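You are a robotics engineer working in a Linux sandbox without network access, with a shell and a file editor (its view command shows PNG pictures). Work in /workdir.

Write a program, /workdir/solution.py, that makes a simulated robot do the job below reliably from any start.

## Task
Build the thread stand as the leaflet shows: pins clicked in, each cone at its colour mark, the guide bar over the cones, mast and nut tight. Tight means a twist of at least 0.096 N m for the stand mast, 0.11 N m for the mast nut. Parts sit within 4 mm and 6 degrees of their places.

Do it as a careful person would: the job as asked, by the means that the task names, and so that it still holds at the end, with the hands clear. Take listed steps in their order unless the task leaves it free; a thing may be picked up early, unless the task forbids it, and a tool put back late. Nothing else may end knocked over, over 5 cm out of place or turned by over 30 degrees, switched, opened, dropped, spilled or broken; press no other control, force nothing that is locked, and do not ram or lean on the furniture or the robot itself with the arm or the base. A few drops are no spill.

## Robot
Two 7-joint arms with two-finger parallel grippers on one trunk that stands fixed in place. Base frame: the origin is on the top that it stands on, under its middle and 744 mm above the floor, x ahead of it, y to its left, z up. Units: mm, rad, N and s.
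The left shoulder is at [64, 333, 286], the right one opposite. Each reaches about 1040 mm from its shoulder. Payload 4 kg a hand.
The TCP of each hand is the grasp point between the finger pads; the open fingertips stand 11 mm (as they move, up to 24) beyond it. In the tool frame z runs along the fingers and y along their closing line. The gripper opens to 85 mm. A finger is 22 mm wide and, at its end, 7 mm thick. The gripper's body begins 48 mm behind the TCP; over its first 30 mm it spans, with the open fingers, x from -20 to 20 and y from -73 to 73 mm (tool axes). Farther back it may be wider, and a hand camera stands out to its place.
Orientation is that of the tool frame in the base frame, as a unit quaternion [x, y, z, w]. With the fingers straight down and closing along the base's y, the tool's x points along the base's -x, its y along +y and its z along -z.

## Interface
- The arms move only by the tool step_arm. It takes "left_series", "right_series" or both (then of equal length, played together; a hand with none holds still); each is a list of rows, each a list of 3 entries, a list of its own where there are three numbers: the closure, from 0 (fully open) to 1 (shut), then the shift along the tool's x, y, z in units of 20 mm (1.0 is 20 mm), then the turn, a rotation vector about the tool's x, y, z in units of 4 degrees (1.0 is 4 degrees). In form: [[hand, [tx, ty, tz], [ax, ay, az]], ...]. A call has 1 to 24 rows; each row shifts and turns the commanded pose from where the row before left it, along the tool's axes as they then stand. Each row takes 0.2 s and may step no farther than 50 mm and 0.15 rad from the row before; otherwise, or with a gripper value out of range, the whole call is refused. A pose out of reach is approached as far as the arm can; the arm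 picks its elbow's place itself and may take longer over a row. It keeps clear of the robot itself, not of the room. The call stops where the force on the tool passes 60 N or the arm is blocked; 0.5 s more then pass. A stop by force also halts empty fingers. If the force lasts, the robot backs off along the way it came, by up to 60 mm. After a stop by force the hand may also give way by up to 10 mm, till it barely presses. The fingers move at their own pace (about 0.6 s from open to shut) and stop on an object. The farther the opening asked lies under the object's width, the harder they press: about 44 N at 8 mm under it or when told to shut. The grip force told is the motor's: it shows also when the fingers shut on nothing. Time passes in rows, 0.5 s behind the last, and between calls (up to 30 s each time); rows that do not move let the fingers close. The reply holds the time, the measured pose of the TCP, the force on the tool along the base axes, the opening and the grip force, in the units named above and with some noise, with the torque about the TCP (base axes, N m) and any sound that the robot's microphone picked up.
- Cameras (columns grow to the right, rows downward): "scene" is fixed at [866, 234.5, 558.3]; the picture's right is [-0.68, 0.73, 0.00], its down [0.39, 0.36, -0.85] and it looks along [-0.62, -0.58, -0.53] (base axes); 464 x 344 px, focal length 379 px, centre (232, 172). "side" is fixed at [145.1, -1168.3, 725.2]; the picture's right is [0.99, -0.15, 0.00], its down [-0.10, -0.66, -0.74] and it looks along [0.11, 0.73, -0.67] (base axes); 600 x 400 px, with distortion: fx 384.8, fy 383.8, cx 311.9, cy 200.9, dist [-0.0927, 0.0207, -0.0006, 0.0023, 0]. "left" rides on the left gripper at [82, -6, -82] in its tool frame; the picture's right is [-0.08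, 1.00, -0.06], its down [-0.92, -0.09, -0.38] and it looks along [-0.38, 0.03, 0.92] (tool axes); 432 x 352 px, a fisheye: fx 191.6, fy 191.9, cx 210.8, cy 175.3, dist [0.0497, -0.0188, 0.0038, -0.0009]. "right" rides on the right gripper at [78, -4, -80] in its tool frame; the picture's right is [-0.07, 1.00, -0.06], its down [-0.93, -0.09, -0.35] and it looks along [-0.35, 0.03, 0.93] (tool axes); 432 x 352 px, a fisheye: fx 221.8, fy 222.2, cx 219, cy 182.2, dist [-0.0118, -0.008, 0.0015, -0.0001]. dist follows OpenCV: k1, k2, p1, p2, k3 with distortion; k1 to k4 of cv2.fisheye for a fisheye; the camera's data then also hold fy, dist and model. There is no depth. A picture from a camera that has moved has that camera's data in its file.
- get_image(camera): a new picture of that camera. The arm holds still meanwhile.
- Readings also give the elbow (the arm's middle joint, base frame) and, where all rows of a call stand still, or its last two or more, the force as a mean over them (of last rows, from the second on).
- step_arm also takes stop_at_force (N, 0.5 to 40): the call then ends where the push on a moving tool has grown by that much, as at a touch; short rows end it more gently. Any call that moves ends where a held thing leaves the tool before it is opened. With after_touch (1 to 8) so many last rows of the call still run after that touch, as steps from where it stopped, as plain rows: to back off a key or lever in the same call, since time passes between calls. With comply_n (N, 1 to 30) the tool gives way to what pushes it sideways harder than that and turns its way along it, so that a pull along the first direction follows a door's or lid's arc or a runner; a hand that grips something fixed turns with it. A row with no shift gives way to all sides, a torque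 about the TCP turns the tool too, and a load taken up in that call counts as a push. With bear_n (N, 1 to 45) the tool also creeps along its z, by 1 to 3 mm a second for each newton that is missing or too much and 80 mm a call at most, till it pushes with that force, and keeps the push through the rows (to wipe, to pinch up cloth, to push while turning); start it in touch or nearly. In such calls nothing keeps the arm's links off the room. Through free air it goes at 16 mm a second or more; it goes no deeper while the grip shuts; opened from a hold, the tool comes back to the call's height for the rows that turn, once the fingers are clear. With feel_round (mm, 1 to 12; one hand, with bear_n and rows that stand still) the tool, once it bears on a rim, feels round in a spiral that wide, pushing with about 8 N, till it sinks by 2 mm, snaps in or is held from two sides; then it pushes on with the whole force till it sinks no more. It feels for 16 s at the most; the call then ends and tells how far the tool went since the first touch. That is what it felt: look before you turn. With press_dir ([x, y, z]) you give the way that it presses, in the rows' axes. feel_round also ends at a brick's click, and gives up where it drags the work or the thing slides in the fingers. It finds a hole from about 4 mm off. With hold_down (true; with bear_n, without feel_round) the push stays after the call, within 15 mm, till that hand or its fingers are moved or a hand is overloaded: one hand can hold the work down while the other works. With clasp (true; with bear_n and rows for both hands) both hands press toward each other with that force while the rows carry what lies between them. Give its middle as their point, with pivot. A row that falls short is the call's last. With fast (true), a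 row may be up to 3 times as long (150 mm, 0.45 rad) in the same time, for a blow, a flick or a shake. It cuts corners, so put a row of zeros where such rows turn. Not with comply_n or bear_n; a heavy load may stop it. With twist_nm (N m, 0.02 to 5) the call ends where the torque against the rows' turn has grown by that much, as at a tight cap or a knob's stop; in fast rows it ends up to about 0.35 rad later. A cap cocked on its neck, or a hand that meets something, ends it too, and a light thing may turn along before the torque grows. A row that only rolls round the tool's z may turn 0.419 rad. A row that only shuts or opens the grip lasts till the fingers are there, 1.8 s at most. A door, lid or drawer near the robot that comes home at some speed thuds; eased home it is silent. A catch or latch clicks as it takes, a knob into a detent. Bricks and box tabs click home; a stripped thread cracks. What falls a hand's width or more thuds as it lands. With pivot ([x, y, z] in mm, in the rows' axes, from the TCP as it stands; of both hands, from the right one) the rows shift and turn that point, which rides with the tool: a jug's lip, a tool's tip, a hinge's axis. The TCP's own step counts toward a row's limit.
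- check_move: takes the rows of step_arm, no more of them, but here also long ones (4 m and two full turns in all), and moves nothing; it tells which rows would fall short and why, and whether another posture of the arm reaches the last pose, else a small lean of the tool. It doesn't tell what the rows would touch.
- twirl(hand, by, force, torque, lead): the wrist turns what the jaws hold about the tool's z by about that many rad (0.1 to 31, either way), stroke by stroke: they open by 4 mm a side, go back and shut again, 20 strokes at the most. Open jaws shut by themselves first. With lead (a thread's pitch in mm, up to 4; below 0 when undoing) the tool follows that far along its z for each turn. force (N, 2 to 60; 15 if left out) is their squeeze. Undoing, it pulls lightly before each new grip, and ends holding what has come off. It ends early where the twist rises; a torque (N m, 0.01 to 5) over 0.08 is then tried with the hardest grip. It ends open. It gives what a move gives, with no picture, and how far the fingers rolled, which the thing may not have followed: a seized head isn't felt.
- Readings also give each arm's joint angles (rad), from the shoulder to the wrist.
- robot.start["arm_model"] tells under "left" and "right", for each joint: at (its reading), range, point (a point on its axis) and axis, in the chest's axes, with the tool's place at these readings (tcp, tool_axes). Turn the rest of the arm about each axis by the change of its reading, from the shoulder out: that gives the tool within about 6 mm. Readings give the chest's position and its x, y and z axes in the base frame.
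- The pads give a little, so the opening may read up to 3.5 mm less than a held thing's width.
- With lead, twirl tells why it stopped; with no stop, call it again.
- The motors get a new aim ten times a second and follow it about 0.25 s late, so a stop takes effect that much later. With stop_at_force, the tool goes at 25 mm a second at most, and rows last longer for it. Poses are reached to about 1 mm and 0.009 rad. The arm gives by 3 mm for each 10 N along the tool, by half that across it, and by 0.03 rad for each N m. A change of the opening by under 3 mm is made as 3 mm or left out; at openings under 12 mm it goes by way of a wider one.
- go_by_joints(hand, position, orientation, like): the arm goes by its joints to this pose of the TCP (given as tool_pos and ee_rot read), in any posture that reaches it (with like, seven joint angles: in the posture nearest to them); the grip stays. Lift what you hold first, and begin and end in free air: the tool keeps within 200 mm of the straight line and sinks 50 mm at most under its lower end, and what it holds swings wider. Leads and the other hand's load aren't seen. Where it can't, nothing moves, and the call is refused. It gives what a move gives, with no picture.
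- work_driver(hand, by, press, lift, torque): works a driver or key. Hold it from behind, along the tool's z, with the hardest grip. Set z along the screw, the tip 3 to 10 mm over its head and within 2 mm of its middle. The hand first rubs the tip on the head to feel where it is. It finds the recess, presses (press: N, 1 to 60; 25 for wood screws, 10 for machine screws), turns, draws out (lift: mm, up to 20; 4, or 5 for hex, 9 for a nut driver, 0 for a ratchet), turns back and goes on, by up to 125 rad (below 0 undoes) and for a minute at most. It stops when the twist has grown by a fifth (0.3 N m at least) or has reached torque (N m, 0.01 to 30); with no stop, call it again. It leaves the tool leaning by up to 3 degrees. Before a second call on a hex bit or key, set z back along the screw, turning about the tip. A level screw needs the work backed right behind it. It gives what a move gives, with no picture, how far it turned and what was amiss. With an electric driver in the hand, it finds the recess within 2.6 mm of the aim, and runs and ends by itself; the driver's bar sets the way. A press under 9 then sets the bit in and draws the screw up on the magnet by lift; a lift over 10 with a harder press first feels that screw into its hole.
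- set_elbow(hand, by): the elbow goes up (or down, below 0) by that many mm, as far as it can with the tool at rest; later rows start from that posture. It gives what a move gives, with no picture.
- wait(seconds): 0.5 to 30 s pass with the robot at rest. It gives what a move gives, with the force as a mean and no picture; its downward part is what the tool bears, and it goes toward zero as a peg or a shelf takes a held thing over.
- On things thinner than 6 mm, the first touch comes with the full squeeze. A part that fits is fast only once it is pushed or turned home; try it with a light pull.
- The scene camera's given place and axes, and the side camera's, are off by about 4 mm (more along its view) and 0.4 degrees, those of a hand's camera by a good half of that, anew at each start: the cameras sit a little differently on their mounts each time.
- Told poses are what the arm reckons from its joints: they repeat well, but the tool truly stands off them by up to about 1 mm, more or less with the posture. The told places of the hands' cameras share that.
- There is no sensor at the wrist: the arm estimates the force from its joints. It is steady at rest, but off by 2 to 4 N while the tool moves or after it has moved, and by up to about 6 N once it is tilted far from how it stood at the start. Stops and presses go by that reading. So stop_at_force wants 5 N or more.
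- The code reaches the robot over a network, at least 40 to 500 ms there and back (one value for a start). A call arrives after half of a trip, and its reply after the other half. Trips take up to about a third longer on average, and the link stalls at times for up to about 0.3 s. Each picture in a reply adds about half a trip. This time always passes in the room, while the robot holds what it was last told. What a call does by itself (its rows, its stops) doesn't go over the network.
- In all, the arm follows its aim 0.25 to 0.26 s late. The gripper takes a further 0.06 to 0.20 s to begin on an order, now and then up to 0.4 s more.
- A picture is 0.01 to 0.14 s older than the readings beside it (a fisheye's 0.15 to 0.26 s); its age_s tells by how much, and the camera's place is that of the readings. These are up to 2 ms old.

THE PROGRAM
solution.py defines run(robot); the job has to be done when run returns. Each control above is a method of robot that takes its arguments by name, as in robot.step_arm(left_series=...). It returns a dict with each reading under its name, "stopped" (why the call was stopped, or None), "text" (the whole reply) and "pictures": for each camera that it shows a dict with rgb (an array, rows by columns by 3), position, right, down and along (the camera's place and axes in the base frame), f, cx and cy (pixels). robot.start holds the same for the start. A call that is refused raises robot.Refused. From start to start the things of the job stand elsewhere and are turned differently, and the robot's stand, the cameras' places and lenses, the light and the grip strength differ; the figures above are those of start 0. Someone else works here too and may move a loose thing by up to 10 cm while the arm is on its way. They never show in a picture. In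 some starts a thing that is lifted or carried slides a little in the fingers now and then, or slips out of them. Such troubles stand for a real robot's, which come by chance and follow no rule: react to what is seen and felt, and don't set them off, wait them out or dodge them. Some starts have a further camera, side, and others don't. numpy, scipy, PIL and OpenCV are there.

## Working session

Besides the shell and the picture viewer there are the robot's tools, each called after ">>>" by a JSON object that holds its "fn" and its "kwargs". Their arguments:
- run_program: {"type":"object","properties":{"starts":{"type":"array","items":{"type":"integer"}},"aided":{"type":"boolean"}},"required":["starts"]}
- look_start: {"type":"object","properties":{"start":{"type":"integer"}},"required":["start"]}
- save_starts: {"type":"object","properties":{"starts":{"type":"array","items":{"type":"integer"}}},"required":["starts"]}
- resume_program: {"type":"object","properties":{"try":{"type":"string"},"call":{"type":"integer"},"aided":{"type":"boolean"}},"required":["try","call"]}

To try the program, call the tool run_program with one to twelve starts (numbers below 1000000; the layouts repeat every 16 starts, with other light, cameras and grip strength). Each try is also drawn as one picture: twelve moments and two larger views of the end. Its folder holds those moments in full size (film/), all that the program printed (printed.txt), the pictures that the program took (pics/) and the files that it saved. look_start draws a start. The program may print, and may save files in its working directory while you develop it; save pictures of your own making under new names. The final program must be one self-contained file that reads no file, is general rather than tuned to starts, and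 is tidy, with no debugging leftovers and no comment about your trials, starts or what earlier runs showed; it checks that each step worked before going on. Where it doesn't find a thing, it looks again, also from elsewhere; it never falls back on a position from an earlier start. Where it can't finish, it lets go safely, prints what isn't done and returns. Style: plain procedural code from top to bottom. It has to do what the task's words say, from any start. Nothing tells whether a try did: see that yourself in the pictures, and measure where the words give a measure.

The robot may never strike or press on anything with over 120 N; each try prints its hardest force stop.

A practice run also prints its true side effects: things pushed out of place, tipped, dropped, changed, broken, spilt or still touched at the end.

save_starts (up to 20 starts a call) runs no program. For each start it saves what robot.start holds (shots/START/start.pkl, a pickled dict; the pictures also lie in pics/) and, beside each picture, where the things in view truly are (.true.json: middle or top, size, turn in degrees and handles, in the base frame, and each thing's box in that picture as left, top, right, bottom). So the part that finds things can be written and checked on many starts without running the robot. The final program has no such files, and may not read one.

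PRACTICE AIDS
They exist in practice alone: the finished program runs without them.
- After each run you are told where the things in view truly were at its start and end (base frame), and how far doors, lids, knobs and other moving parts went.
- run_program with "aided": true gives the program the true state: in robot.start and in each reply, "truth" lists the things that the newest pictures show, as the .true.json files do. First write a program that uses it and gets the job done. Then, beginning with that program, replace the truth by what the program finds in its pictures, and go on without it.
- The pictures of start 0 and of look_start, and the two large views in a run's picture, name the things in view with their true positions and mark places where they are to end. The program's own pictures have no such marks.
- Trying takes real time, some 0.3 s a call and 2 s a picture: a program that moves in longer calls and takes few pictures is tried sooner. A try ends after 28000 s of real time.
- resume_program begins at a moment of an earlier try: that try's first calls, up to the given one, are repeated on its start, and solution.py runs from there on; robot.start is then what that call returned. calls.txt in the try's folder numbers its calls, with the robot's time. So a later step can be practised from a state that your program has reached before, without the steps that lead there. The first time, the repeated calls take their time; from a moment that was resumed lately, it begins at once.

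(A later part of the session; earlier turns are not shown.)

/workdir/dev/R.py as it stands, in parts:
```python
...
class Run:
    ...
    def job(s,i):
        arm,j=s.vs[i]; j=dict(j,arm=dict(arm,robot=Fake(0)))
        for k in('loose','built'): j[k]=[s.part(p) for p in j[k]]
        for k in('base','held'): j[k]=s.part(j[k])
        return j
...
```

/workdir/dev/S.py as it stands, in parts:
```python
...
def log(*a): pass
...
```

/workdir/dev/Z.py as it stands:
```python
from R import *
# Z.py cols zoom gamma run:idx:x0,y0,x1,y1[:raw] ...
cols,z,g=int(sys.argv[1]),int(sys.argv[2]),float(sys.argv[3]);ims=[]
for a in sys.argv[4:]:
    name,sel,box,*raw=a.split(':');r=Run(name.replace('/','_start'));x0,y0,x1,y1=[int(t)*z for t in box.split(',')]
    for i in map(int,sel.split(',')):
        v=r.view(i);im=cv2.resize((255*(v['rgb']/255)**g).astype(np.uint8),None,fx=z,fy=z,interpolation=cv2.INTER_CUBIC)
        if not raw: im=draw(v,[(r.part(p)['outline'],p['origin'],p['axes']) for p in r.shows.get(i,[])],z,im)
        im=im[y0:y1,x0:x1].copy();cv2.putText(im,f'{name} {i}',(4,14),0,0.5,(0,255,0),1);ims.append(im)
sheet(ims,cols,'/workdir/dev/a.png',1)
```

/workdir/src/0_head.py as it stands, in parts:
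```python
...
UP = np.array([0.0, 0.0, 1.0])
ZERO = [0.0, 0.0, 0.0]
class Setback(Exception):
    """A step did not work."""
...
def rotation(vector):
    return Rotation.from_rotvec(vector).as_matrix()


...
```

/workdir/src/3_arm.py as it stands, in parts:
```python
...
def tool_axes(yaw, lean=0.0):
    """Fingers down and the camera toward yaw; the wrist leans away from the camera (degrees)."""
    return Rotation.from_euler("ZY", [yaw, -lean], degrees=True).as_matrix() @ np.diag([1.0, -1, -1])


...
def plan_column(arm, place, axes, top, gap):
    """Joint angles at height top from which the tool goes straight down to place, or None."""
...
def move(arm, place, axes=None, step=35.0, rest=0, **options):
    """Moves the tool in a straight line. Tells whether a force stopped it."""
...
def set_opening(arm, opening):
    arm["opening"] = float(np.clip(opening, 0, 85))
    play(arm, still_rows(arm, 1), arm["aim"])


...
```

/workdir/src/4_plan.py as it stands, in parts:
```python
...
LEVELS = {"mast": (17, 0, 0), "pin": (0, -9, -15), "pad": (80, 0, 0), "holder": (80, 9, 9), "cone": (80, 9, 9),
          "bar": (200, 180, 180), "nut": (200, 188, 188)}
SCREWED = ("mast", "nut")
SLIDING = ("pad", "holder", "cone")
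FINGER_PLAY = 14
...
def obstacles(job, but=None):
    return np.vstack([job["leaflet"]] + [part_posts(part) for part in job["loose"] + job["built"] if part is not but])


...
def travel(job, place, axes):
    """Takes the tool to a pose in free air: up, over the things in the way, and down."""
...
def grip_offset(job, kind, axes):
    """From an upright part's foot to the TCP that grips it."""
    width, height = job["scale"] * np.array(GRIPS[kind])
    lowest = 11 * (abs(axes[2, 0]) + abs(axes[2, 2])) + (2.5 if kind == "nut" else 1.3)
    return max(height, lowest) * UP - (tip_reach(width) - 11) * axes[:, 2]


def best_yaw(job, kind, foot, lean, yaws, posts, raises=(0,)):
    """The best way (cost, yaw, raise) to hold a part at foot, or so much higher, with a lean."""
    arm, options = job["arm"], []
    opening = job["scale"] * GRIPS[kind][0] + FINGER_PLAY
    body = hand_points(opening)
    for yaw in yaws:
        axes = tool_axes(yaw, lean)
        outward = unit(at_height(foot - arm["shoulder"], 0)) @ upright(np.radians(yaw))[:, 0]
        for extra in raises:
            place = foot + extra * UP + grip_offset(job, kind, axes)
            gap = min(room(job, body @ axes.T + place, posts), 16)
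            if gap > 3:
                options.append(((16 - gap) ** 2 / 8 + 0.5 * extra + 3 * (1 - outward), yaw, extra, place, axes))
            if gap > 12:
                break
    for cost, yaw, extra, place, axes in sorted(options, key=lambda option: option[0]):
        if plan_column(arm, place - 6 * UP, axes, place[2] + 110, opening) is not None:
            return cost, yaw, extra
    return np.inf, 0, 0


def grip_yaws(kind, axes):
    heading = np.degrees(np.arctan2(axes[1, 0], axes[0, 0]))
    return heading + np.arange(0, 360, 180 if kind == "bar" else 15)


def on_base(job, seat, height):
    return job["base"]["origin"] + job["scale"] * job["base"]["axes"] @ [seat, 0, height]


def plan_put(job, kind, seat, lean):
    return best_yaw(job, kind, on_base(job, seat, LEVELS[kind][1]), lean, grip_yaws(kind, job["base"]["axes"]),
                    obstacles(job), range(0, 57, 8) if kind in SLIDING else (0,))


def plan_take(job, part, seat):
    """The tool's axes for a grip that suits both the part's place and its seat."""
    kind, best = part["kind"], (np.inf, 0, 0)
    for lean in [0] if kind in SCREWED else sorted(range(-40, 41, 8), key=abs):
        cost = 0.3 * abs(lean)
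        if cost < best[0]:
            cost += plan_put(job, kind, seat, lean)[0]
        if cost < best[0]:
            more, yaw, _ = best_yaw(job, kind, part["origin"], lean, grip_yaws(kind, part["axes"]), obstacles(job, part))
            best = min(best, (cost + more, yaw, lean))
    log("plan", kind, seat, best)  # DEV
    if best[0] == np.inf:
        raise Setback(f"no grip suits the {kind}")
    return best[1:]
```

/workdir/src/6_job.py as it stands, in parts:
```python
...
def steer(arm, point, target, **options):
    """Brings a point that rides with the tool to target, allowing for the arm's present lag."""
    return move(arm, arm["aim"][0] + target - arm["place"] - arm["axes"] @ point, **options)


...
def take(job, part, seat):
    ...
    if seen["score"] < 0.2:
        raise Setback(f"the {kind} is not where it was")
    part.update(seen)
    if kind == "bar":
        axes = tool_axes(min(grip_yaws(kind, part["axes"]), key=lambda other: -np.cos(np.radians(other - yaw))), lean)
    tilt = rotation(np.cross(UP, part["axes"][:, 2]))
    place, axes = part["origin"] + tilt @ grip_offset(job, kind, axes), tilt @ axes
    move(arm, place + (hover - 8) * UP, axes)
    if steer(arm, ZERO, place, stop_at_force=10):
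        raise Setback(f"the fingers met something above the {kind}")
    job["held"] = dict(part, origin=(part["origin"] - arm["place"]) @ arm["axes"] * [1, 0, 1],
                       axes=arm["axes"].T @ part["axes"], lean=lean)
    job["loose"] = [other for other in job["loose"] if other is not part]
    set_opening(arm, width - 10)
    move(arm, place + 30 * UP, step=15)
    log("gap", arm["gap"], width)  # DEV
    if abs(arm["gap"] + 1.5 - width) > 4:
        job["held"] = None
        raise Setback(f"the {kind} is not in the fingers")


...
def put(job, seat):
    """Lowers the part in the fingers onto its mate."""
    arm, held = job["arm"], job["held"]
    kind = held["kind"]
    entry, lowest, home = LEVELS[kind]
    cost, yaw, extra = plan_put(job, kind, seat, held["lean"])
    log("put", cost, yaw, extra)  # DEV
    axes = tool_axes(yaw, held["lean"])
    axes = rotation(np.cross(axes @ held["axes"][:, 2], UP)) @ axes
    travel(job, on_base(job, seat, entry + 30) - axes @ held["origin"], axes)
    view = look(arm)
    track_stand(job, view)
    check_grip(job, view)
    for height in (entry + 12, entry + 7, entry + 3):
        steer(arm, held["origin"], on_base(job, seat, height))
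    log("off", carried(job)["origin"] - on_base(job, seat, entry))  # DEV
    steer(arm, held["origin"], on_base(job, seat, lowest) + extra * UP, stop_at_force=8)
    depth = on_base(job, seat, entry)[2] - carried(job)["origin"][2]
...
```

View /workdir/dev/a.png

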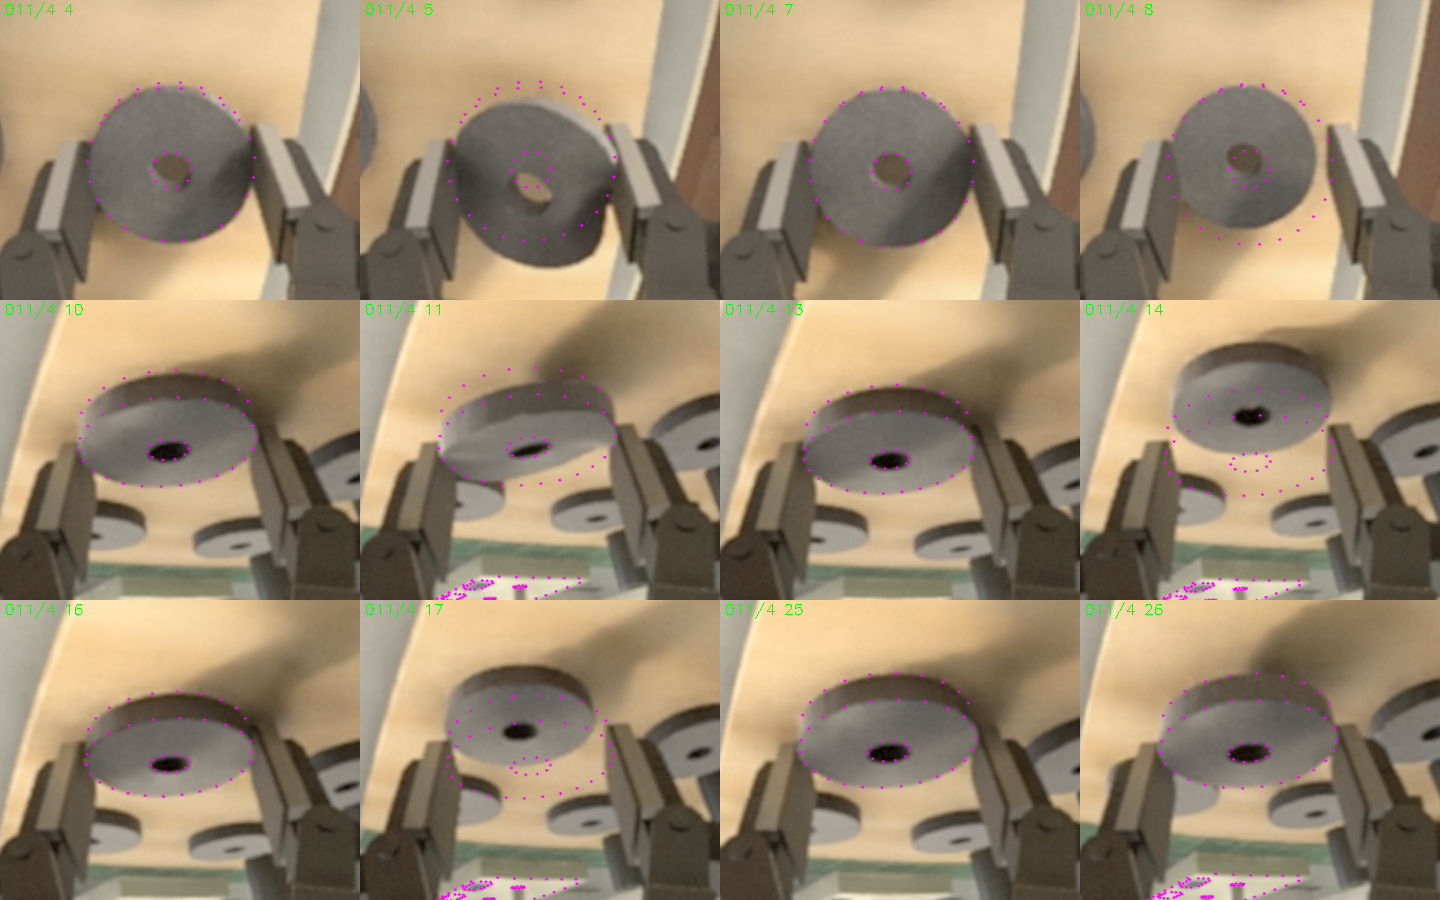

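```bash
cd /workdir
python - <<'E'
s=open('src/4_plan.py').read()
s=s.replace('+ (2.5 if kind == "nut" else 1.3)','+ (-1.2 if kind == "pad" else 1.0 if kind == "nut" else -2)')
s=s.replace('''    return best_yaw(job, kind, on_base(job, seat, LEVELS[kind][1]), lean, grip_yaws(kind, job["base"]["axes"]),
                    obstacles(job), range(0, 57, 8) if kind in SLIDING else (0,))
''','''    """The best way (cost, yaw, raise, tilt) to bring a part to its seat. A pad may go aslant onto its pin's point."""
    foot, yaws = on_base(job, seat, LEVELS[kind][1]), grip_yaws(kind, job["base"]["axes"])
    ways = [(*best_yaw(job, kind, foot, lean, yaws, obstacles(job), range(0, SLIDE.get(kind, 0) + 1, 8)), 0)]
    if kind == "pad" and lean and ways[0][0] == np.inf:
        for tilt in np.sign(lean) * np.array([5, 10]):
            cost, yaw, extra = best_yaw(job, kind, foot, lean + tilt, yaws, obstacles(job), (62 * job["scale"],))
            ways.append((cost + abs(tilt), yaw, extra, tilt))
    return min(ways)
''')
s=s.replace('SLIDING = ("pad", "holder", "cone")','SLIDE = {"pad": 56, "holder": 32, "cone": 24}\nMOST_LEAN = {"mast": 0, "nut": 0, "pad": 8, "bar": 16}')
s=s.replace('''    for lean in [0] if kind in SCREWED else sorted(range(-40, 41, 8), key=abs):''','''    most = MOST_LEAN.get(kind, 40)
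    for lean in sorted(range(-most, most + 1, 8), key=abs):''')
s=s.replace("plan_column(arm, place - 6 * UP, axes","plan_column(arm, place - 2 * UP, axes")
open('src/4_plan.py','w').write(s)
s=open('src/6_job.py').read()
s=s.replace('''    if steer(arm, ZERO, place, stop_at_force=10):
        raise Setback(f"the fingers met something above the {kind}")
''','''    if steer(arm, ZERO, place, stop_at_force=10) and arm["place"][2] > place[2] + 3:
        raise Setback(f"the fingers met something above the {kind}")
    set_opening(arm, width - 10)
''').replace('''    set_opening(arm, width - 10)
    move(arm, place + 30''','''    move(arm, place + 30''')
s=s.replace("cost, yaw, extra = plan_put","cost, yaw, extra, tilt = plan_put").replace('log("put", cost, yaw, extra)','log("put", cost, yaw, extra, tilt)')
s=s.replace('''UP)) @ axes
    travel(job, on_base''','''UP)) @ axes @ rotation([0, np.radians(tilt), 0])
    travel(job, on_base''')
open('src/6_job.py','w').write(s)
E
python - <<'E'
import sys; sys.path.insert(0,'/workdir/dev')
from S import *
print(np.allclose(tool_axes(30,8)@rotation([0,np.radians(5),0]),tool_axes(30,13)))
E
sh dev/build.sh
```

```text
True
```

>>> {"fn": "run_program", "kwargs": {"starts": [9,1,4,15,7,3]}}

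```text
start 9: the program ran to its end; ended at 1016 s after 641 calls; force stops 0; side effects: none; picture: runs/012_start9/film.png
truly, at the start (base frame, mm): thread stand base middle [303.0, -620.0, 9.0], turned 85.0 degrees; felt pad middle [380.0, -956.0, 3.0], turned -87.0 degrees; cone holder middle [320.0, -1001.0, 19.0], turned 78.0 degrees; blue thread cone middle [427.0, -249.0, 46.0], turned 50.0 degrees; felt pad middle [375.0, -872.0, 3.0], turned -87.0 degrees; cone holder middle [283.0, -951.0, 19.0], turned -69.0 degrees; white thread cone middle [439.0, -313.0, 46.0], turned 97.0 degrees; felt pad middle [459.0, -951.0, 3.0], turned -87.0 degrees; cone holder middle [292.0, -896.0, 19.0], turned 160.0 degrees; red thread cone middle [364.0, -306.0, 46.0], turned -146.0 degrees; felt pad middle [455.0, -868.0, 3.0], turned -87.0 degrees; cone holder middle [314.0, -828.0, 19.0], turned 139.0 degrees; yellow thread cone middle [338.0, -228.0, 46.0], turned -24.0 degrees; thread guide bar middle [345.0, -155.0, 10.0], turned 170.0 degrees; spool pin middle [271.0, -1018.0, 43.0], turned 55.0 degrees; spool pin middle [247.0, -951.0, 43.0], turned 40.0 degrees
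truly, at the end (base frame, mm): thread stand base middle [303.0, -620.0, 9.0], turned 85.0 degrees; felt pad middle [299.0, -668.0, 16.0], turned 13.0 degrees; cone holder middle [307.0, -572.0, 40.0], turned 107.0 degrees; blue thread cone middle [292.0, -739.0, 67.0], turned -30.0 degrees; felt pad middle [308.0, -571.0, 16.0], turned -2.0 degrees; cone holder middle [292.0, -739.0, 40.0], turned -60.0 degrees; white thread cone middle [299.0, -668.0, 67.0], turned 62.0 degrees; felt pad middle [292.0, -739.0, 16.0], turned -91.0 degrees; cone holder middle [299.0, -668.0, 40.0], turned -175.0 degrees; red thread cone middle [308.0, -572.0, 67.0], turned 133.0 degrees; felt pad middle [315.0, -502.0, 16.0], turned -77.0 degrees; cone holder middle [314.0, -502.0, 40.0], turned 166.0 degrees; yellow thread cone middle [313.0, -501.0, 67.0], turned -89.0 degrees; thread guide bar middle [303.0, -621.0, 183.0], turned 84.0 degrees; spool pin middle [314.0, -502.0, 41.0], turned 125.0 degrees; spool pin middle [292.0, -739.0, 45.0], turned 48.0 degrees
nut 0.0 no grip suits the nut
nut 0.0 no grip suits the nut
Not done: nut 0.0

start 1: the program ran to its end; ended at 991 s after 639 calls; force stops 0; side effects: none; picture: runs/012_start1/film.png
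truly, at the start (base frame, mm): thread stand base middle [223.0, -400.0, 13.0], turned 86.0 degrees; felt pad middle [271.0, -756.0, 7.0], turned -90.0 degrees; cone holder middle [202.0, -794.0, 24.0], turned -68.0 degrees; blue thread cone middle [363.0, -108.0, 52.0], turned 142.0 degrees; felt pad middle [270.0, -667.0, 7.0], turned -90.0 degrees; cone holder middle [191.0, -716.0, 24.0], turned 67.0 degrees; white thread cone middle [366.0, -18.0, 52.0], turned 10.0 degrees; felt pad middle [355.0, -755.0, 7.0], turned -90.0 degrees; cone holder middle [198.0, -668.0, 24.0], turned 148.0 degrees; red thread cone middle [272.0, -49.0, 52.0], turned 10.0 degrees; felt pad middle [354.0, -667.0, 7.0], turned -90.0 degrees; cone holder middle [192.0, -607.0, 24.0], turned 75.0 degrees; yellow thread cone middle [285.0, -139.0, 52.0], turned 44.0 degrees; thread guide bar middle [244.0, 27.0, 15.0], turned -167.0 degrees; spool pin middle [153.0, -805.0, 50.0], turned -179.0 degrees; spool pin middle [131.0, -744.0, 50.0], turned 0.0 degrees
truly, at the end (base frame, mm): thread stand base middle [223.0, -400.0, 13.0], turned 86.0 degrees; felt pad middle [227.0, -349.0, 21.0], turned -20.0 degrees; cone holder middle [220.0, -450.0, 46.0], turned -41.0 degrees; blue thread cone middle [215.0, -526.0, 75.0], turned 63.0 degrees; felt pad middle [220.0, -450.0, 21.0], turned -94.0 degrees; cone holder middle [214.0, -525.0, 46.0], turned 95.0 degrees; white thread cone middle [220.0, -450.0, 75.0], turned -84.0 degrees; felt pad middle [232.0, -274.0, 21.0], turned -18.0 degrees; cone holder middle [227.0, -349.0, 46.0], turned -96.0 degrees; red thread cone middle [227.0, -349.0, 75.0], turned -8.0 degrees; felt pad middle [214.0, -525.0, 21.0], turned -93.0 degrees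; cone holder middle [232.0, -275.0, 46.0], turned 146.0 degrees; yellow thread cone middle [232.0, -274.0, 75.0], turned 25.0 degrees; thread guide bar middle [224.0, -400.0, 197.0], turned 86.0 degrees; spool pin middle [232.0, -275.0, 48.0], turned -93.0 degrees; spool pin middle [214.0, -525.0, 48.0], turned 27.0 degrees
nut 0.0 no grip suits the nut
nut 0.0 no grip suits the nut
Not done: nut 0.0

start 4: the program ran to its end; ended at 554 s after 328 calls; force stops 0; side effects: none; picture: runs/012_start4/film.png
truly, at the start (base frame, mm): thread stand base middle [197.0, 309.0, 16.0], turned 98.0 degrees; felt pad middle [289.0, -53.0, 11.0], turned -80.0 degrees; cone holder middle [254.0, -105.0, 26.0], turned -92.0 degrees; blue thread cone middle [272.0, 536.0, 53.0], turned -169.0 degrees; felt pad middle [274.0, 30.0, 11.0], turned -80.0 degrees; cone holder middle [236.0, -37.0, 26.0], turned 111.0 degrees; white thread cone middle [205.0, 621.0, 53.0], turned -174.0 degrees; felt pad middle [368.0, -39.0, 11.0], turned -80.0 degrees; cone holder middle [212.0, 17.0, 26.0], turned 28.0 degrees; red thread cone middle [282.0, 601.0, 53.0], turned -21.0 degrees; felt pad middle [353.0, 44.0, 11.0], turned -80.0 degrees; cone holder middle [210.0, 63.0, 26.0], turned -86.0 degrees; yellow thread cone middle [212.0, 552.0, 53.0], turned -140.0 degrees; thread guide bar middle [191.0, 696.0, 18.0], turned -4.0 degrees; spool pin middle [167.0, -124.0, 51.0], turned -143.0 degrees; spool pin middle [156.0, -65.0, 51.0], turned 30.0 degrees
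truly, at the end (base frame, mm): thread stand base middle [197.0, 309.0, 16.0], turned 98.0 degrees; felt pad middle [289.0, -74.0, 11.0], turned -77.0 degrees; cone holder middle [254.0, -106.0, 26.0], turned -92.0 degrees; blue thread cone middle [272.0, 536.0, 53.0], turned -169.0 degrees; felt pad middle [280.0, 33.0, 11.0], turned -89.0 degrees; cone holder middle [236.0, -38.0, 26.0], turned 110.0 degrees; white thread cone middle [205.0, 621.0, 53.0], turned -174.0 degrees; felt pad middle [368.0, -40.0, 11.0], turned -80.0 degrees; cone holder middle [212.0, 16.0, 26.0], turned 28.0 degrees; red thread cone middle [282.0, 601.0, 53.0], turned -21.0 degrees; felt pad middle [353.0, 44.0, 11.0], turned -80.0 degrees; cone holder middle [210.0, 62.0, 26.0], turned -87.0 degrees; yellow thread cone middle [212.0, 552.0, 53.0], turned -140.0 degrees; thread guide bar middle [191.0, 696.0, 18.0], turned -4.0 degrees; spool pin middle [180.0, 427.0, 49.0], turned -30.0 degrees; spool pin middle [215.0, 190.0, 49.0], turned 68.0 degrees
pad -52.0 the pad is not in the fingers
pad -52.0 the pad is not in the fingers
Not done: pad -52.0

start 15: the program ran to its end; ended at 215 s after 147 calls; force stops 0; side effects: none; picture: runs/012_start15/film.png
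truly, at the start (base frame, mm): thread stand base middle [168.0, -394.0, 12.0], turned 87.0 degrees; felt pad middle [273.0, -773.0, 6.0], turned -83.0 degrees; cone holder middle [187.0, -827.0, 22.0], turned 21.0 degrees; blue thread cone middle [344.0, -34.0, 49.0], turned 35.0 degrees; felt pad middle [263.0, -688.0, 6.0], turned -83.0 degrees; cone holder middle [201.0, -757.0, 22.0], turned 20.0 degrees; white thread cone middle [263.0, -71.0, 49.0], turned -34.0 degrees; felt pad middle [354.0, -763.0, 6.0], turned -83.0 degrees; cone holder middle [170.0, -723.0, 22.0], turned 131.0 degrees; red thread cone middle [268.0, -144.0, 49.0], turned 136.0 degrees; felt pad middle [344.0, -678.0, 6.0], turned -83.0 degrees; cone holder middle [175.0, -642.0, 22.0], turned 116.0 degrees; yellow thread cone middle [336.0, -137.0, 49.0], turned 85.0 degrees; thread guide bar middle [251.0, 33.0, 13.0], turned 7.0 degrees; spool pin middle [145.0, -837.0, 47.0], turned -21.0 degrees; spool pin middle [138.0, -776.0, 47.0], turned 64.0 degrees
truly, at the end (base frame, mm): thread stand base middle [168.0, -394.0, 12.0], turned 87.0 degrees; felt pad middle [273.0, -773.0, 6.0], turned -83.0 degrees; cone holder middle [187.0, -827.0, 22.0], turned 21.0 degrees; blue thread cone middle [344.0, -34.0, 49.0], turned 35.0 degrees; felt pad middle [263.0, -688.0, 6.0], turned -83.0 degrees; cone holder middle [201.0, -757.0, 22.0], turned 20.0 degrees; white thread cone middle [263.0, -71.0, 49.0], turned -34.0 degrees; felt pad middle [354.0, -763.0, 6.0], turned -83.0 degrees; cone holder middle [170.0, -723.0, 22.0], turned 131.0 degrees; red thread cone middle [268.0, -144.0, 49.0], turned 136.0 degrees; felt pad middle [344.0, -678.0, 6.0], turned -83.0 degrees;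 cone holder middle [175.0, -642.0, 22.0], turned 116.0 degrees; yellow thread cone middle [336.0, -137.0, 49.0], turned 85.0 degrees; thread guide bar middle [251.0, 33.0, 13.0], turned 7.0 degrees; spool pin middle [145.0, -837.0, 47.0], turned -21.0 degrees; spool pin middle [138.0, -776.0, 47.0], turned 64.0 degrees
mast 0.0 no grip suits the mast
mast 0.0 no grip suits the mast
Not done: mast 0.0

start 7: the program ran to its end; ended at 1036 s after 645 calls; force stops 0; side effects: none; picture: runs/012_start7/film.png
truly, at the start (base frame, mm): thread stand base middle [248.0, 299.0, 10.0], turned 96.0 degrees; felt pad middle [339.0, -41.0, 4.0], turned -76.0 degrees; cone holder middle [272.0, -89.0, 20.0], turned 79.0 degrees; blue thread cone middle [264.0, 557.0, 48.0], turned -77.0 degrees; felt pad middle [318.0, 43.0, 4.0], turned -76.0 degrees; cone holder middle [274.0, -38.0, 20.0], turned 103.0 degrees; white thread cone middle [246.0, 629.0, 48.0], turned -119.0 degrees; felt pad middle [419.0, -21.0, 4.0], turned -76.0 degrees; cone holder middle [240.0, -6.0, 20.0], turned 85.0 degrees; red thread cone middle [168.0, 539.0, 48.0], turned -74.0 degrees; felt pad middle [398.0, 63.0, 4.0], turned -76.0 degrees; cone holder middle [246.0, 87.0, 20.0], turned 154.0 degrees; yellow thread cone middle [142.0, 600.0, 48.0], turned 99.0 degrees; thread guide bar middle [122.0, 683.0, 9.0], turned 1.0 degrees; spool pin middle [220.0, -122.0, 45.0], turned 140.0 degrees; spool pin middle [205.0, -62.0, 45.0], turned 23.0 degrees
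truly, at the end (base frame, mm): thread stand base middle [249.0, 299.0, 10.0], turned 96.0 degrees; felt pad middle [254.0, 250.0, 18.0], turned -84.0 degrees; cone holder middle [255.0, 250.0, 42.0], turned 99.0 degrees; blue thread cone middle [263.0, 178.0, 70.0], turned -160.0 degrees; felt pad middle [243.0, 349.0, 18.0], turned -40.0 degrees; cone holder middle [242.0, 349.0, 42.0], turned -152.0 degrees; white thread cone middle [254.0, 250.0, 70.0], turned 142.0 degrees; felt pad middle [263.0, 178.0, 18.0], turned -69.0 degrees; cone holder middle [262.0, 177.0, 42.0], turned 111.0 degrees; red thread cone middle [243.0, 349.0, 70.0], turned -97.0 degrees; felt pad middle [235.0, 421.0, 18.0], turned 7.0 degrees; cone holder middle [236.0, 421.0, 42.0], turned -136.0 degrees; yellow thread cone middle [236.0, 421.0, 70.0], turned 60.0 degrees; thread guide bar middle [248.0, 299.0, 189.0], turned -84.0 degrees; spool pin middle [235.0, 421.0, 43.0], turned -123.0 degrees; spool pin middle [262.0, 177.0, 43.0], turned 62.0 degrees
nut 0.0 no grip suits the nut
nut 0.0 no grip suits the nut
Not done: nut 0.0

start 3: the program ran to its end; ended at 1461 s after 646 calls; force stops 0; side effects: none; picture: runs/012_start3/film.png
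truly, at the start (base frame, mm): thread stand base middle [213.0, -370.0, 12.0], turned 78.0 degrees; felt pad middle [206.0, -754.0, 6.0], turned -97.0 degrees; cone holder middle [101.0, -798.0, 22.0], turned -152.0 degrees; blue thread cone middle [373.0, -178.0, 49.0], turned -104.0 degrees; felt pad middle [217.0, -669.0, 6.0], turned -97.0 degrees; cone holder middle [127.0, -729.0, 22.0], turned -68.0 degrees; white thread cone middle [360.0, -62.0, 49.0], turned 66.0 degrees; felt pad middle [287.0, -764.0, 6.0], turned -97.0 degrees; cone holder middle [116.0, -677.0, 22.0], turned -124.0 degrees; red thread cone middle [275.0, -162.0, 49.0], turned -118.0 degrees; felt pad middle [298.0, -679.0, 6.0], turned -97.0 degrees; cone holder middle [127.0, -613.0, 22.0], turned 143.0 degrees; yellow thread cone middle [297.0, -69.0, 49.0], turned 61.0 degrees; thread guide bar middle [291.0, 4.0, 13.0], turned -5.0 degrees; spool pin middle [66.0, -785.0, 47.0], turned 21.0 degrees; spool pin middle [74.0, -725.0, 47.0], turned -98.0 degrees
truly, at the end (base frame, mm): thread stand base middle [212.0, -370.0, 12.0], turned 78.0 degrees; felt pad middle [223.0, -321.0, 19.0], turned 0.0 degrees; cone holder middle [237.0, -251.0, 43.0], turned -50.0 degrees; blue thread cone middle [187.0, -489.0, 71.0], turned 170.0 degrees; felt pad middle [202.0, -418.0, 19.0], turned -108.0 degrees; cone holder middle [202.0, -418.0, 43.0], turned -68.0 degrees; white thread cone middle [202.0, -418.0, 71.0], turned -35.0 degrees; felt pad middle [238.0, -251.0, 19.0], turned -20.0 degrees; cone holder middle [187.0, -489.0, 43.0], turned -108.0 degrees; red thread cone middle [222.0, -321.0, 71.0], turned -129.0 degrees; felt pad middle [187.0, -489.0, 19.0], turned -94.0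 degrees; cone holder middle [222.0, -322.0, 43.0], turned -110.0 degrees; yellow thread cone middle [237.0, -251.0, 71.0], turned 50.0 degrees; thread guide bar middle [212.0, -370.0, 190.0], turned -100.0 degrees; spool pin middle [237.0, -251.0, 45.0], turned 129.0 degrees; spool pin middle [187.0, -489.0, 45.0], turned -66.0 degrees
holder -52.0 the holder is not where it was
```

```bash
cd /workdir; cat > dev/lg.sh <<'E'
# lg.sh run/start "label" nlines [v]
f=runs/$(echo $1 | sed 's,/,_start,')/log.txt
if [ -n "$4" ]; then P='^travel\|^loose\|^detect'; else P='^travel\|^loose\|^detect\|^   \.'; fi
sed -n "/$2/,\$p" $f | grep -v "$P" | sed 's/ q \[[^]]*\]//; s/head pan, tilt: \[[^]]*\]//; s/the commanded pose is now the measured one//; s/  */ /g' | head -$3 | cut -c1-230
E
sh dev/lg.sh 012/4 "===== pad" 40 v | grep -A6 'plan\|hover' | grep -v view | head -24; sh dev/lg.sh 012/3 "===== holder" 6;  sh dev/lg.sh 012/3 "===== bar" 100 v | grep -A7 '^off\|^depth'; sh dev/lg.sh 012/3 "===== cone" 14
```

```text
plan pad -52.0 (43.95562993102081, 15.0, -8)
 . 447.3 l [182.4, 430.0, 152.1] F [-0.6, 0.6, -3.6] g 64.8 0.0
 . 448.1 l [182.8, 429.2, 150.9] F [-0.8, 0.9, -2.7] g 64.8 0.0
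 . 451.0 l [362.5, 272.7, 131.7] F [-1.6, 1.9, -1.6] g 64.8 0.0
 . 453.9 l [289.8, -53.9, 84.2] F [-0.6, 0.7, -0.7] g 64.8 0.2
 . 454.7 l [290.0, -53.8, 59.3] F [-0.6, 0.8, 0.1] g 64.8 0.0
 . 455.5 l [290.0, -53.6, 59.4] F [-0.5, 1.0, -0.1] g 64.8 0.1
--
hover pad 0.69 [-0.19 0.12 0. ]
 . 456.5 l [289.2, -52.9, 51.2] F [-2.3, 0.1, 0.2] g 64.8 0.0
 . 458.1 l [290.0, -52.8, 26.8] F [-1.3, 1.1, 1.3] g 64.8 0.1
 . 459.3 l [290.9, -53.3, 28.3] F [-1.9, 0.6, 2.7] g 50.4 29.8
 . 460.3 l [289.5, -53.2, 56.2] F [-1.9, -0.1, -2.9] g 40.8 0.2
gap 40.8 50.92
SETBACK the pad is not in the fingers
===== holder -52.0 0
plan holder -52.0 (8.837551932083823, 285.0, -16)
 view 51
hover holder 0.02 [0.34 3.06 0. ]
SETBACK the holder is not where it was
 view 52
off [ 0.58 -0.35 2.99]
 . 1146.3 r [211.3, -369.4, 208.1] F [1.7, 2.4, -0.5] g 19.1 30.8
depth 19.21 over home [-0.82 -0.15 -0.18]
 . 1147.5 r [211.4, -369.4, 208.4] F [1.4, 2.5, -0.3] g 19.1 30.9
 view 92
 . 1149.6 r [211.4, -369.4, 208.4] F [1.1, 2.5, 0.3] g 33.3 0.1
 . 1151.0 r [211.6, -369.2, 250.3] F [2.0, 1.6, -2.6] g 33.3 0.0
 . 1152.1 r [211.3, -369.1, 249.9] F [1.9, 1.7, -2.5] g 33.3 0.2
 view 93
stand 0.73 [ 0.32 -0.38 0. ] -0.02
--
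off [0.39 0.06 2.93]
 . 1190.3 r [212.4, -369.0, 223.6] F [0.0, 3.1, -1.1] g 26.1 26.9 stopped in row 1 (right hand): the force on the tool changed by as much as was asked; the commanded pose now lies on the row's line, as far along as the tool got
depth 6.77 over home [-0.24 0.8 4.65]
 . 1191.5 r [212.3, -369.2, 223.6] F [0.4, 5.8, -1.5] g 26.1 26.7
 view 96
 . 1260.0 r [212.6, -369.3, 222.0] F [0.6, 2.0, -1.5] g 38.9 0.1 fingers rolled: 15.708 strokes: 6
 . 1321.5 r [212.2, -369.5, 220.8] F [-0.3, 2.1, -2.9] g 38.9 0.0 fingers rolled: 5.76 strokes: 7
 . 1384.9 r [212.2, -368.8, 220.2] F [0.9, 2.2, -1.3] g 38.9 0.0 fingers rolled: 5.76 strokes: 7
 . 1454.2 r [212.5, -369.8, 219.2] F [0.3, 2.7, -2.3] g 38.9 0.0 fingers rolled: 4.887 strokes: 8 stopped: the twist at the wrist rose to the torque asked for
 . 1456.0 r [212.5, -369.8, 219.2] F [0.2, 2.8, -2.2] g 41.9 0.1
===== cone -52.0 0
plan cone -52.0 (6.301221721947709, 45.0, -8)
 view 74
hover cone 0.48 [0.74 0.36 0. ]
gap 40.9 40.92
put 3.9 303.37 0 0
 view 75
stand 0.8 [-0.01 0.5 0. ] -0.07
held 0.35 [ 0.11 -0.06 0. ] free 0.45 [ 1.49 -0.04 -2.21] [-0.06 -0.52 -0. ]
off [0.06 0.38 2.93]
depth 67.27 over home [ 0.06 -0.02 0.3 ]
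 view 76
 view 77
stand 0.82 [ 0.06 -0.29 0. ] -0.0
```

View /workdir/runs/012_start3/film.png

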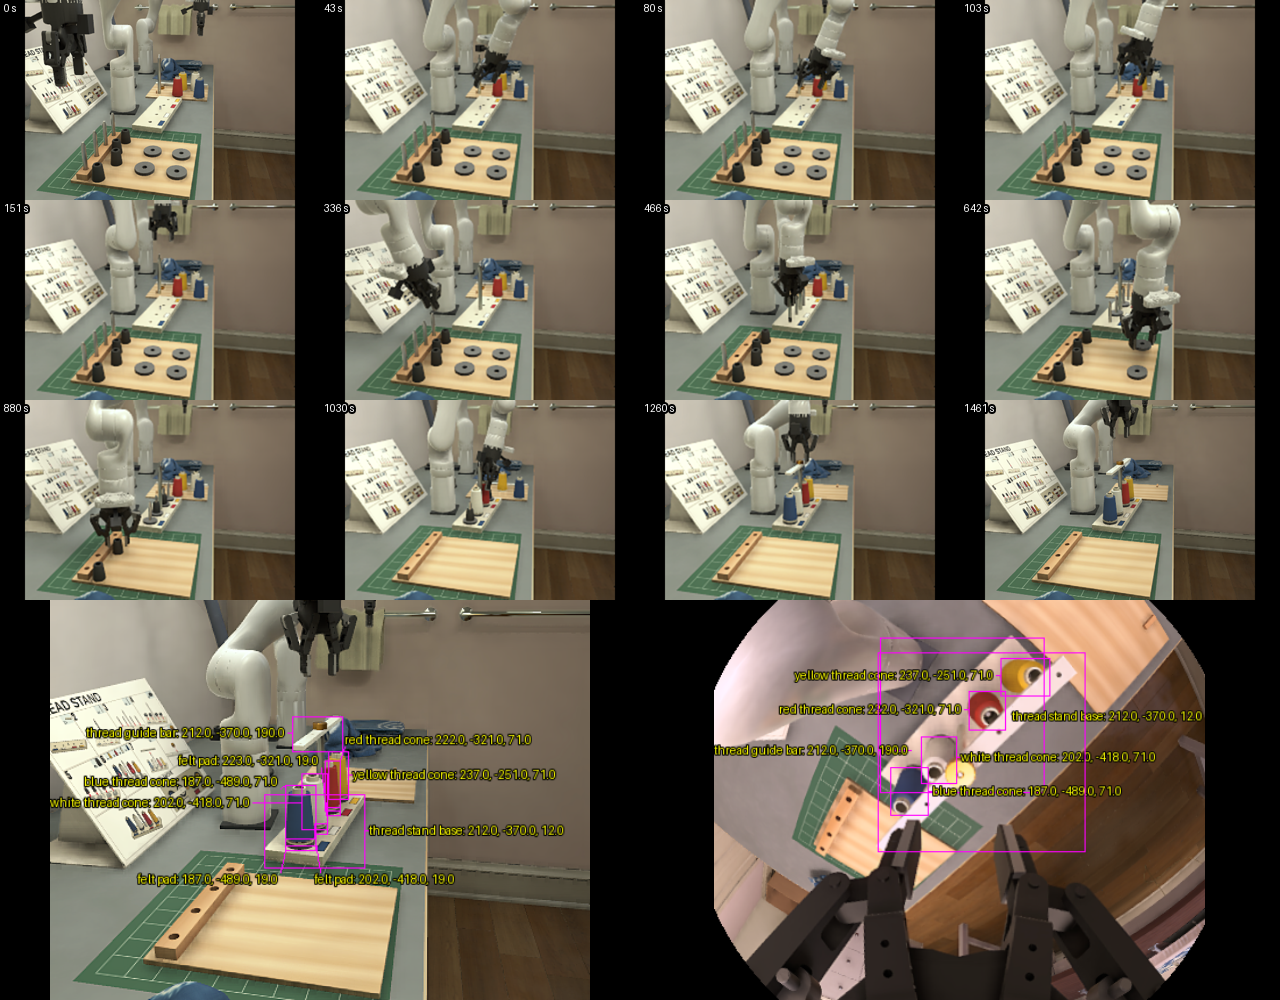

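```bash
cd /workdir && for d in runs/009* runs/01[0-2]*; do echo $d $(stat -c %y $d/film.png $d/log.txt $d/pics/000_scene.png| cut -c12-19); done; ls -l --time-style=full-iso runs/012_start3/pics/*.png | awk '{print substr($7,1,8), $9}' | sed 's,runs.*/,,' | sed -n '5~8p' | tr '\n' ' '; grep rolled runs/012*/log.txt | sed 's/head pan, tilt: \[[^]]*\]//; s/runs.012_start//; s/.log.txt: *//; s/  */ /g' | cut -c1-150;  python dev/R.py 3 1.1 012/3:10,51,53,91,95,97
```

```text
runs/009_start1 00:00:00 09:15:00 00:00:00
runs/009_start4 00:00:00 09:14:30 00:00:00
runs/009_start9 00:00:00 09:16:03 00:00:00
runs/010_start4 00:00:00 09:30:23
runs/011_start4 00:00:00 09:45:48
runs/012_start1 00:00:00 10:11:48 00:00:00
runs/012_start15 00:00:00 09:51:55 00:00:00
runs/012_start3 00:00:00 11:08:44 00:00:00
runs/012_start4 00:00:00 09:59:14 00:00:00
runs/012_start7 00:00:00 10:10:01 00:00:00
runs/012_start9 00:00:00 10:11:33 00:00:00
00:00:00 004_right.png 00:00:00 062_right.png 00:00:00 120_right.png 00:00:00 187_right.png 00:00:00 257_right.png 00:00:00 320_right.png 00:00:00 373_right.png 00:00:00 420_right.png 00:00:00 475_right.png 00:00:00 529_right.png 00:00:00 581_right.png 00:00:00 635_right.png 00:00:00 688_right.png 1. 229.1 r [223.2, -400.3, 195.6] F [0.9, 1.2, 0.5] g 24.7 0.2 q [-0.7 -0.2 -0.2 2.4 -0.1 0.9 -2.8] fingers rolled: 15.533 strokes: 6
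1. 292.7 r [221.6, -399.8, 192.9] F [1.5, 2.3, -0.1] g 24.7 0.1 q [-0.2 -0.2 0.2 2.4 0. 0.9 0.3] fingers rolled: 10.105 strokes: 6 stopped: the twist 
3. 256.6 r [211.6, -369.6, 188.7] F [-0.4, 1.4, -1.8] g 24.1 0.1 q [-0.7 -0.2 -0.4 2.5 -0.1 0.9 -2.4] fingers rolled: 15.184 strokes: 6
3. 319.0 r [212.7, -369.5, 187.1] F [-0.2, 1.4, -1.7] g 24.1 0.1 q [-0.2 -0.2 0.1 2.5 0. 0.9 -0. ] fingers rolled: 9.652 strokes: 6 stopped: the twist
3. 1260.0 r [212.6, -369.3, 222.0] F [0.6, 2.0, -1.5] g 38.9 0.1 q [-2.3 -1. -0.7 2.4 -0.6 1.6 -3.1] fingers rolled: 15.708 strokes: 6
3. 1321.5 r [212.2, -369.5, 220.8] F [-0.3, 2.1, -2.9] g 38.9 0.0 q [-2.3 -1. -0.7 2.4 -0.6 1.6 -3.1] fingers rolled: 5.76 strokes: 7
3. 1384.9 r [212.2, -368.8, 220.2] F [0.9, 2.2, -1.3] g 38.9 0.0 q [-2.4 -1. -0.7 2.4 -0.6 1.7 -3. ] fingers rolled: 5.76 strokes: 7
3. 1454.2 r [212.5, -369.8, 219.2] F [0.3, 2.7, -2.3] g 38.9 0.0 q [-2.2 -0.9 -0.7 2.4 -0.6 1.5 -2.5] fingers rolled: 4.887 strokes: 8 stopped: the tw
4. 215.4 l [197.4, 308.4, 180.4] F [-0.6, 0.8, -0.8] g 23.6 0.1 q [ 0.5 -0.3 0.3 2.5 0.1 0.9 2.1] fingers rolled: 11.711 strokes: 6
4. 272.1 l [196.9, 308.5, 179.0] F [-1.3, 1.3, -0.7] g 14.8 34.6 q [ 0.5 -0.3 0.2 2.5 0.1 0.9 2.6] fingers rolled: 6.493 strokes: 8 stopped: the arm h
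7. 233.7 l [248.5, 299.2, 188.4] F [-0.3, 1.8, 1.4] g 24.0 0.0 q [ 0.4 -0.1 0.2 2.4 0. 0.9 2.8] fingers rolled: 15.359 strokes: 6
7. 295.5 l [249.0, 299.3, 186.2] F [-0.7, -0.1, 1.3] g 24.0 0.1 q [ 0.1 -0.1 -0.1 2.4 -0. 0.8 0.1] fingers rolled: 9.652 strokes: 6 stopped: the twist
9. 232.3 r [303.0, -621.0, 182.4] F [0.9, 2.9, 0.6] g 23.6 0.0 q [ 0.1 0.8 1.6 2. -0.9 1.4 -3.1] fingers rolled: 16.581 strokes: 6
9. 308.9 r [303.1, -620.6, 179.2] F [-1.7, 0.2, 1.2] g 22.9 0.0 q [-0.3 0.4 0.8 1.9 -0.3 1. -0.7] fingers rolled: 13.701 strokes: 7 stopped: the twiststat: cannot statx 'runs/010_start4/pics/000_scene.png': No such file or directory
stat: cannot statx 'runs/011_start4/pics/000_scene.png': No such file or directory
```

View /workdir/dev/a.png

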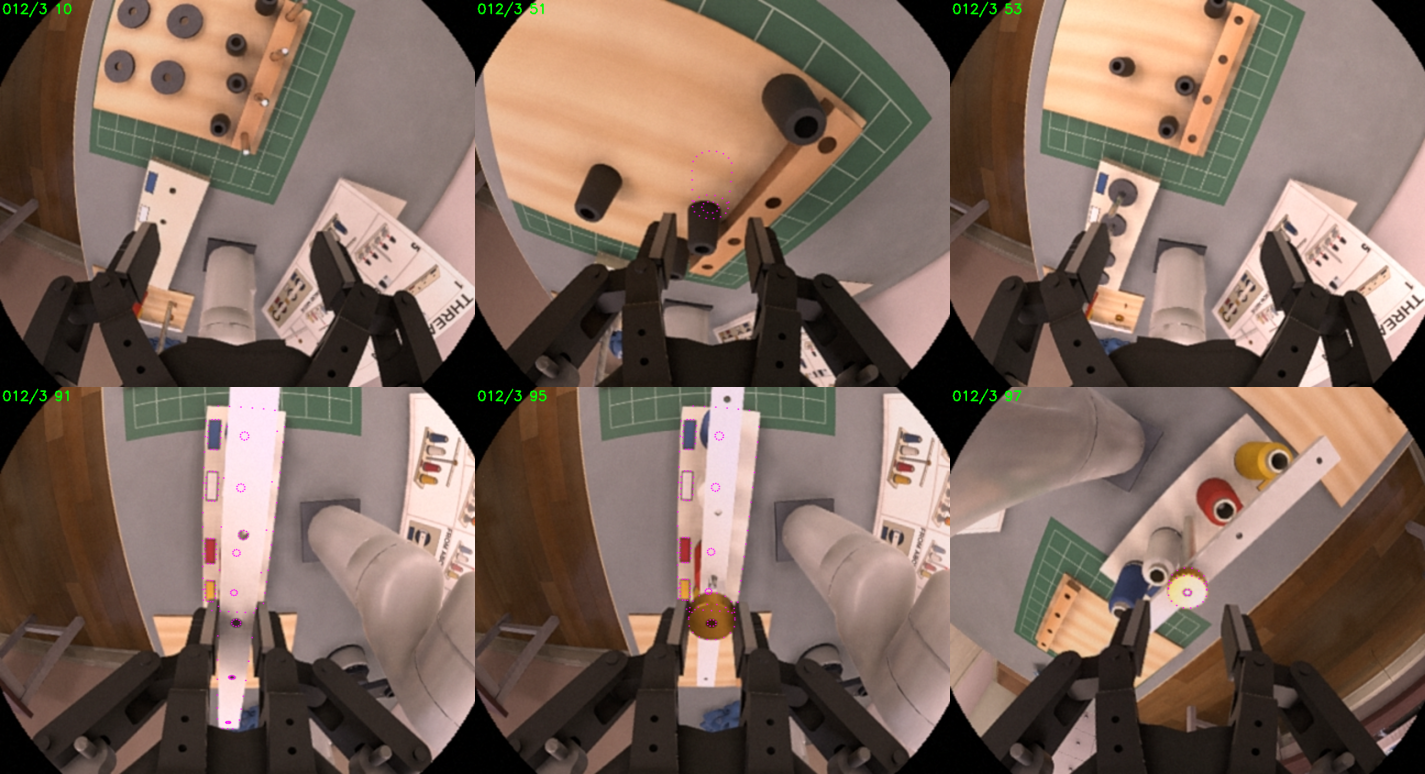

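```bash
cd /workdir && cat > dev/sum.py <<'E'
import sys,re,glob
kind=sys.argv[2]
for f in sorted(glob.glob(f'/workdir/runs/{sys.argv[1]}*/log.txt')):
    for b in open(f).read().split('===== ')[1:]:
        if not b.startswith(kind): continue
        L=b.split('\n');g=lambda k:next((re.sub(r'\s+',' ',l[len(k):]) for l in L if l.startswith(k)),'')
        pl=re.findall(r'-?[\d.]+',g('plan '+kind))
        print(f.split('start')[1].split('/')[0],L[0],'lean',pl[-1:] and pl[-1],'gap',g('gap'),'|put',g('put'),'|',g('held').split('free')[-1],'|',g('placed'),g('SETBACK'))
E
python dev/sum.py 012 pad; grep -h 'rolled' runs/012_start4/log.txt | cut -c100-; sh dev/lg.sh 012/4 "===== pad -52.0 1" 40 v | grep -A6 'hover'
```

```text
1 pad -52.0 0 lean -8 gap  52.8 52.8 |put  15.03 311.09 24 0 |  0.48 [-0.13 0.09 -0.7 ] [-0.04 0.3 -0. ] |  0.49 [ 0.09 0.34 -1.14] 
1 pad 52.0 0 lean -8 gap  51.3 52.8 |put  39.24 400.99 60.62 -5 |  0.53 [-0.15 0.24 0.15] [-0.33 -3.51 -0. ] |  0.48 [-0.15 -0.22 -1. ] 
1 pad -128.0 0 lean 0 gap  52.8 52.8 |put  13.52 311.07 24 0 |  0.52 [-0.3 0.24 0.52] [ 0.04 -0.21 -0. ] |  0.54 [ 0.1 0.1 -0.84] 
1 pad 128.0 0 lean -8 gap  50.9 52.8 |put  24.12 371.1 48 0 |  0.56 [-0.24 0.67 0.26] [-0.46 -1.84 -0. ] |  0.53 [-0.23 0.71 -1.73] 
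3 pad -52.0 0 lean -8 gap  50.8 51.39 |put  38.72 303.37 59.0 -5 |  0.55 [ 0.34 0.11 -0.99] [-0.29 0.23 0. ] |  0.52 [-0.3 0.61 -0.94] 
3 pad 52.0 0 lean -8 gap  50.8 51.39 |put  38.85 393.22 59.0 -5 |  0.48 [-0.02 0.42 -0.79] [-0.56 -1.91 0. ] |  0.5 [-0.33 0.4 -1.66] 
3 pad -128.0 0 lean -8 gap  50.8 51.39 |put  13.44 303.37 24 0 |  0.48 [ 0.57 0.26 -0.91] [-0.11 0.48 -0. ] |  0.48 [-0.29 0. -1.53] 
3 pad 128.0 0 lean -8 gap  50.8 51.39 |put  13.44 378.32 24 0 |  0.59 [ 0.12 0.2 -0.67] [-0.33 -0.97 0. ] |  0.51 [ 0.15 -0.26 -1.52] 
4 pad -52.0 0 lean -8 gap  40.8 50.92 |put  |  |   the pad is not in the fingers
4 pad -52.0 1 lean -8 gap  39.2 50.92 |put  |  |   the pad is not in the fingers
7 pad -52.0 0 lean -8 gap  51.5 51.78 |put  14.27 321.4 16 0 |  0.55 [-0.76 0.12 -0.87] [-0.24 -0.64 0. ] |  0.49 [-0.56 0.19 -1.65] 
7 pad 52.0 0 lean -8 gap  51.5 51.78 |put  37.98 396.34 48 0 |  0.57 [ 0.46 -0.14 0.39] [0.33 2.41 0. ] |  0.5 [-0.66 0.38 -1.97] 
7 pad -128.0 0 lean 0 gap  50.0 51.78 |put  13.68 321.46 24 0 |  0.6 [-0.74 -0.12 0.21] [ 0.2 -0.31 -0. ] |  0.54 [ 0.39 0.54 -1.76] 
7 pad 128.0 0 lean -8 gap  50.0 51.78 |put  13.7 396.33 24 0 |  0.57 [-0.83 0.15 0.09] [0.56 2.73 0. ] |  0.5 [-0.47 0.03 -1.92] 
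9 pad -52.0 0 lean -8 gap  47.5 50.3 |put  12.8 309.68 16 0 |  0.66 [-1.01 0.3 0.3 ] [0.11 5.37 0. ] |  0.49 [-0.24 0.35 -1.86] 
9 pad 52.0 0 lean -8 gap  50.0 50.3 |put  15.48 399.61 16 0 |  0.54 [-0.28 0.25 0.77] [-0.17 -1.06 -0. ] |  0.49 [-0.56 0.32 -1.85] 
9 pad -128.0 0 lean 8 gap  47.2 50.3 |put  12.02 294.71 16 0 |  0.58 [-0.74 0.13 0.56] [ 0.14 -0.15 0. ] |  0.61 [ 0.32 0.15 -1.49] 
9 pad 128.0 0 lean 0 gap  47.5 50.3 |put  12.56 309.76 16 0 |  0.52 [-0.33 0.16 -0.35] [ 0.28 -0.01 0. ] |  0.61 [ 0.11 -0.26 -2.25] 
 2.1] fingers rolled: 11.711 strokes: 6
  2.6] fingers rolled: 6.493 strokes: 8 stopped: the arm has no room for the strokes
hover pad 0.72 [-0.98 -0. 0. ]
 . 513.7 l [273.9, 28.8, 51.6] F [-1.1, 0.3, -0.9] g 65.2 0.1
 . 515.3 l [273.6, 30.2, 26.0] F [-1.3, 0.1, -0.8] g 65.2 0.1
 . 517.1 l [274.8, 28.9, 29.8] F [-1.1, 1.2, 7.0] g 39.2 0.4
 . 518.3 l [274.3, 29.3, 56.7] F [-2.1, -0.2, -3.4] g 39.2 0.2
gap 39.2 50.92
SETBACK the pad is not in the fingers
```

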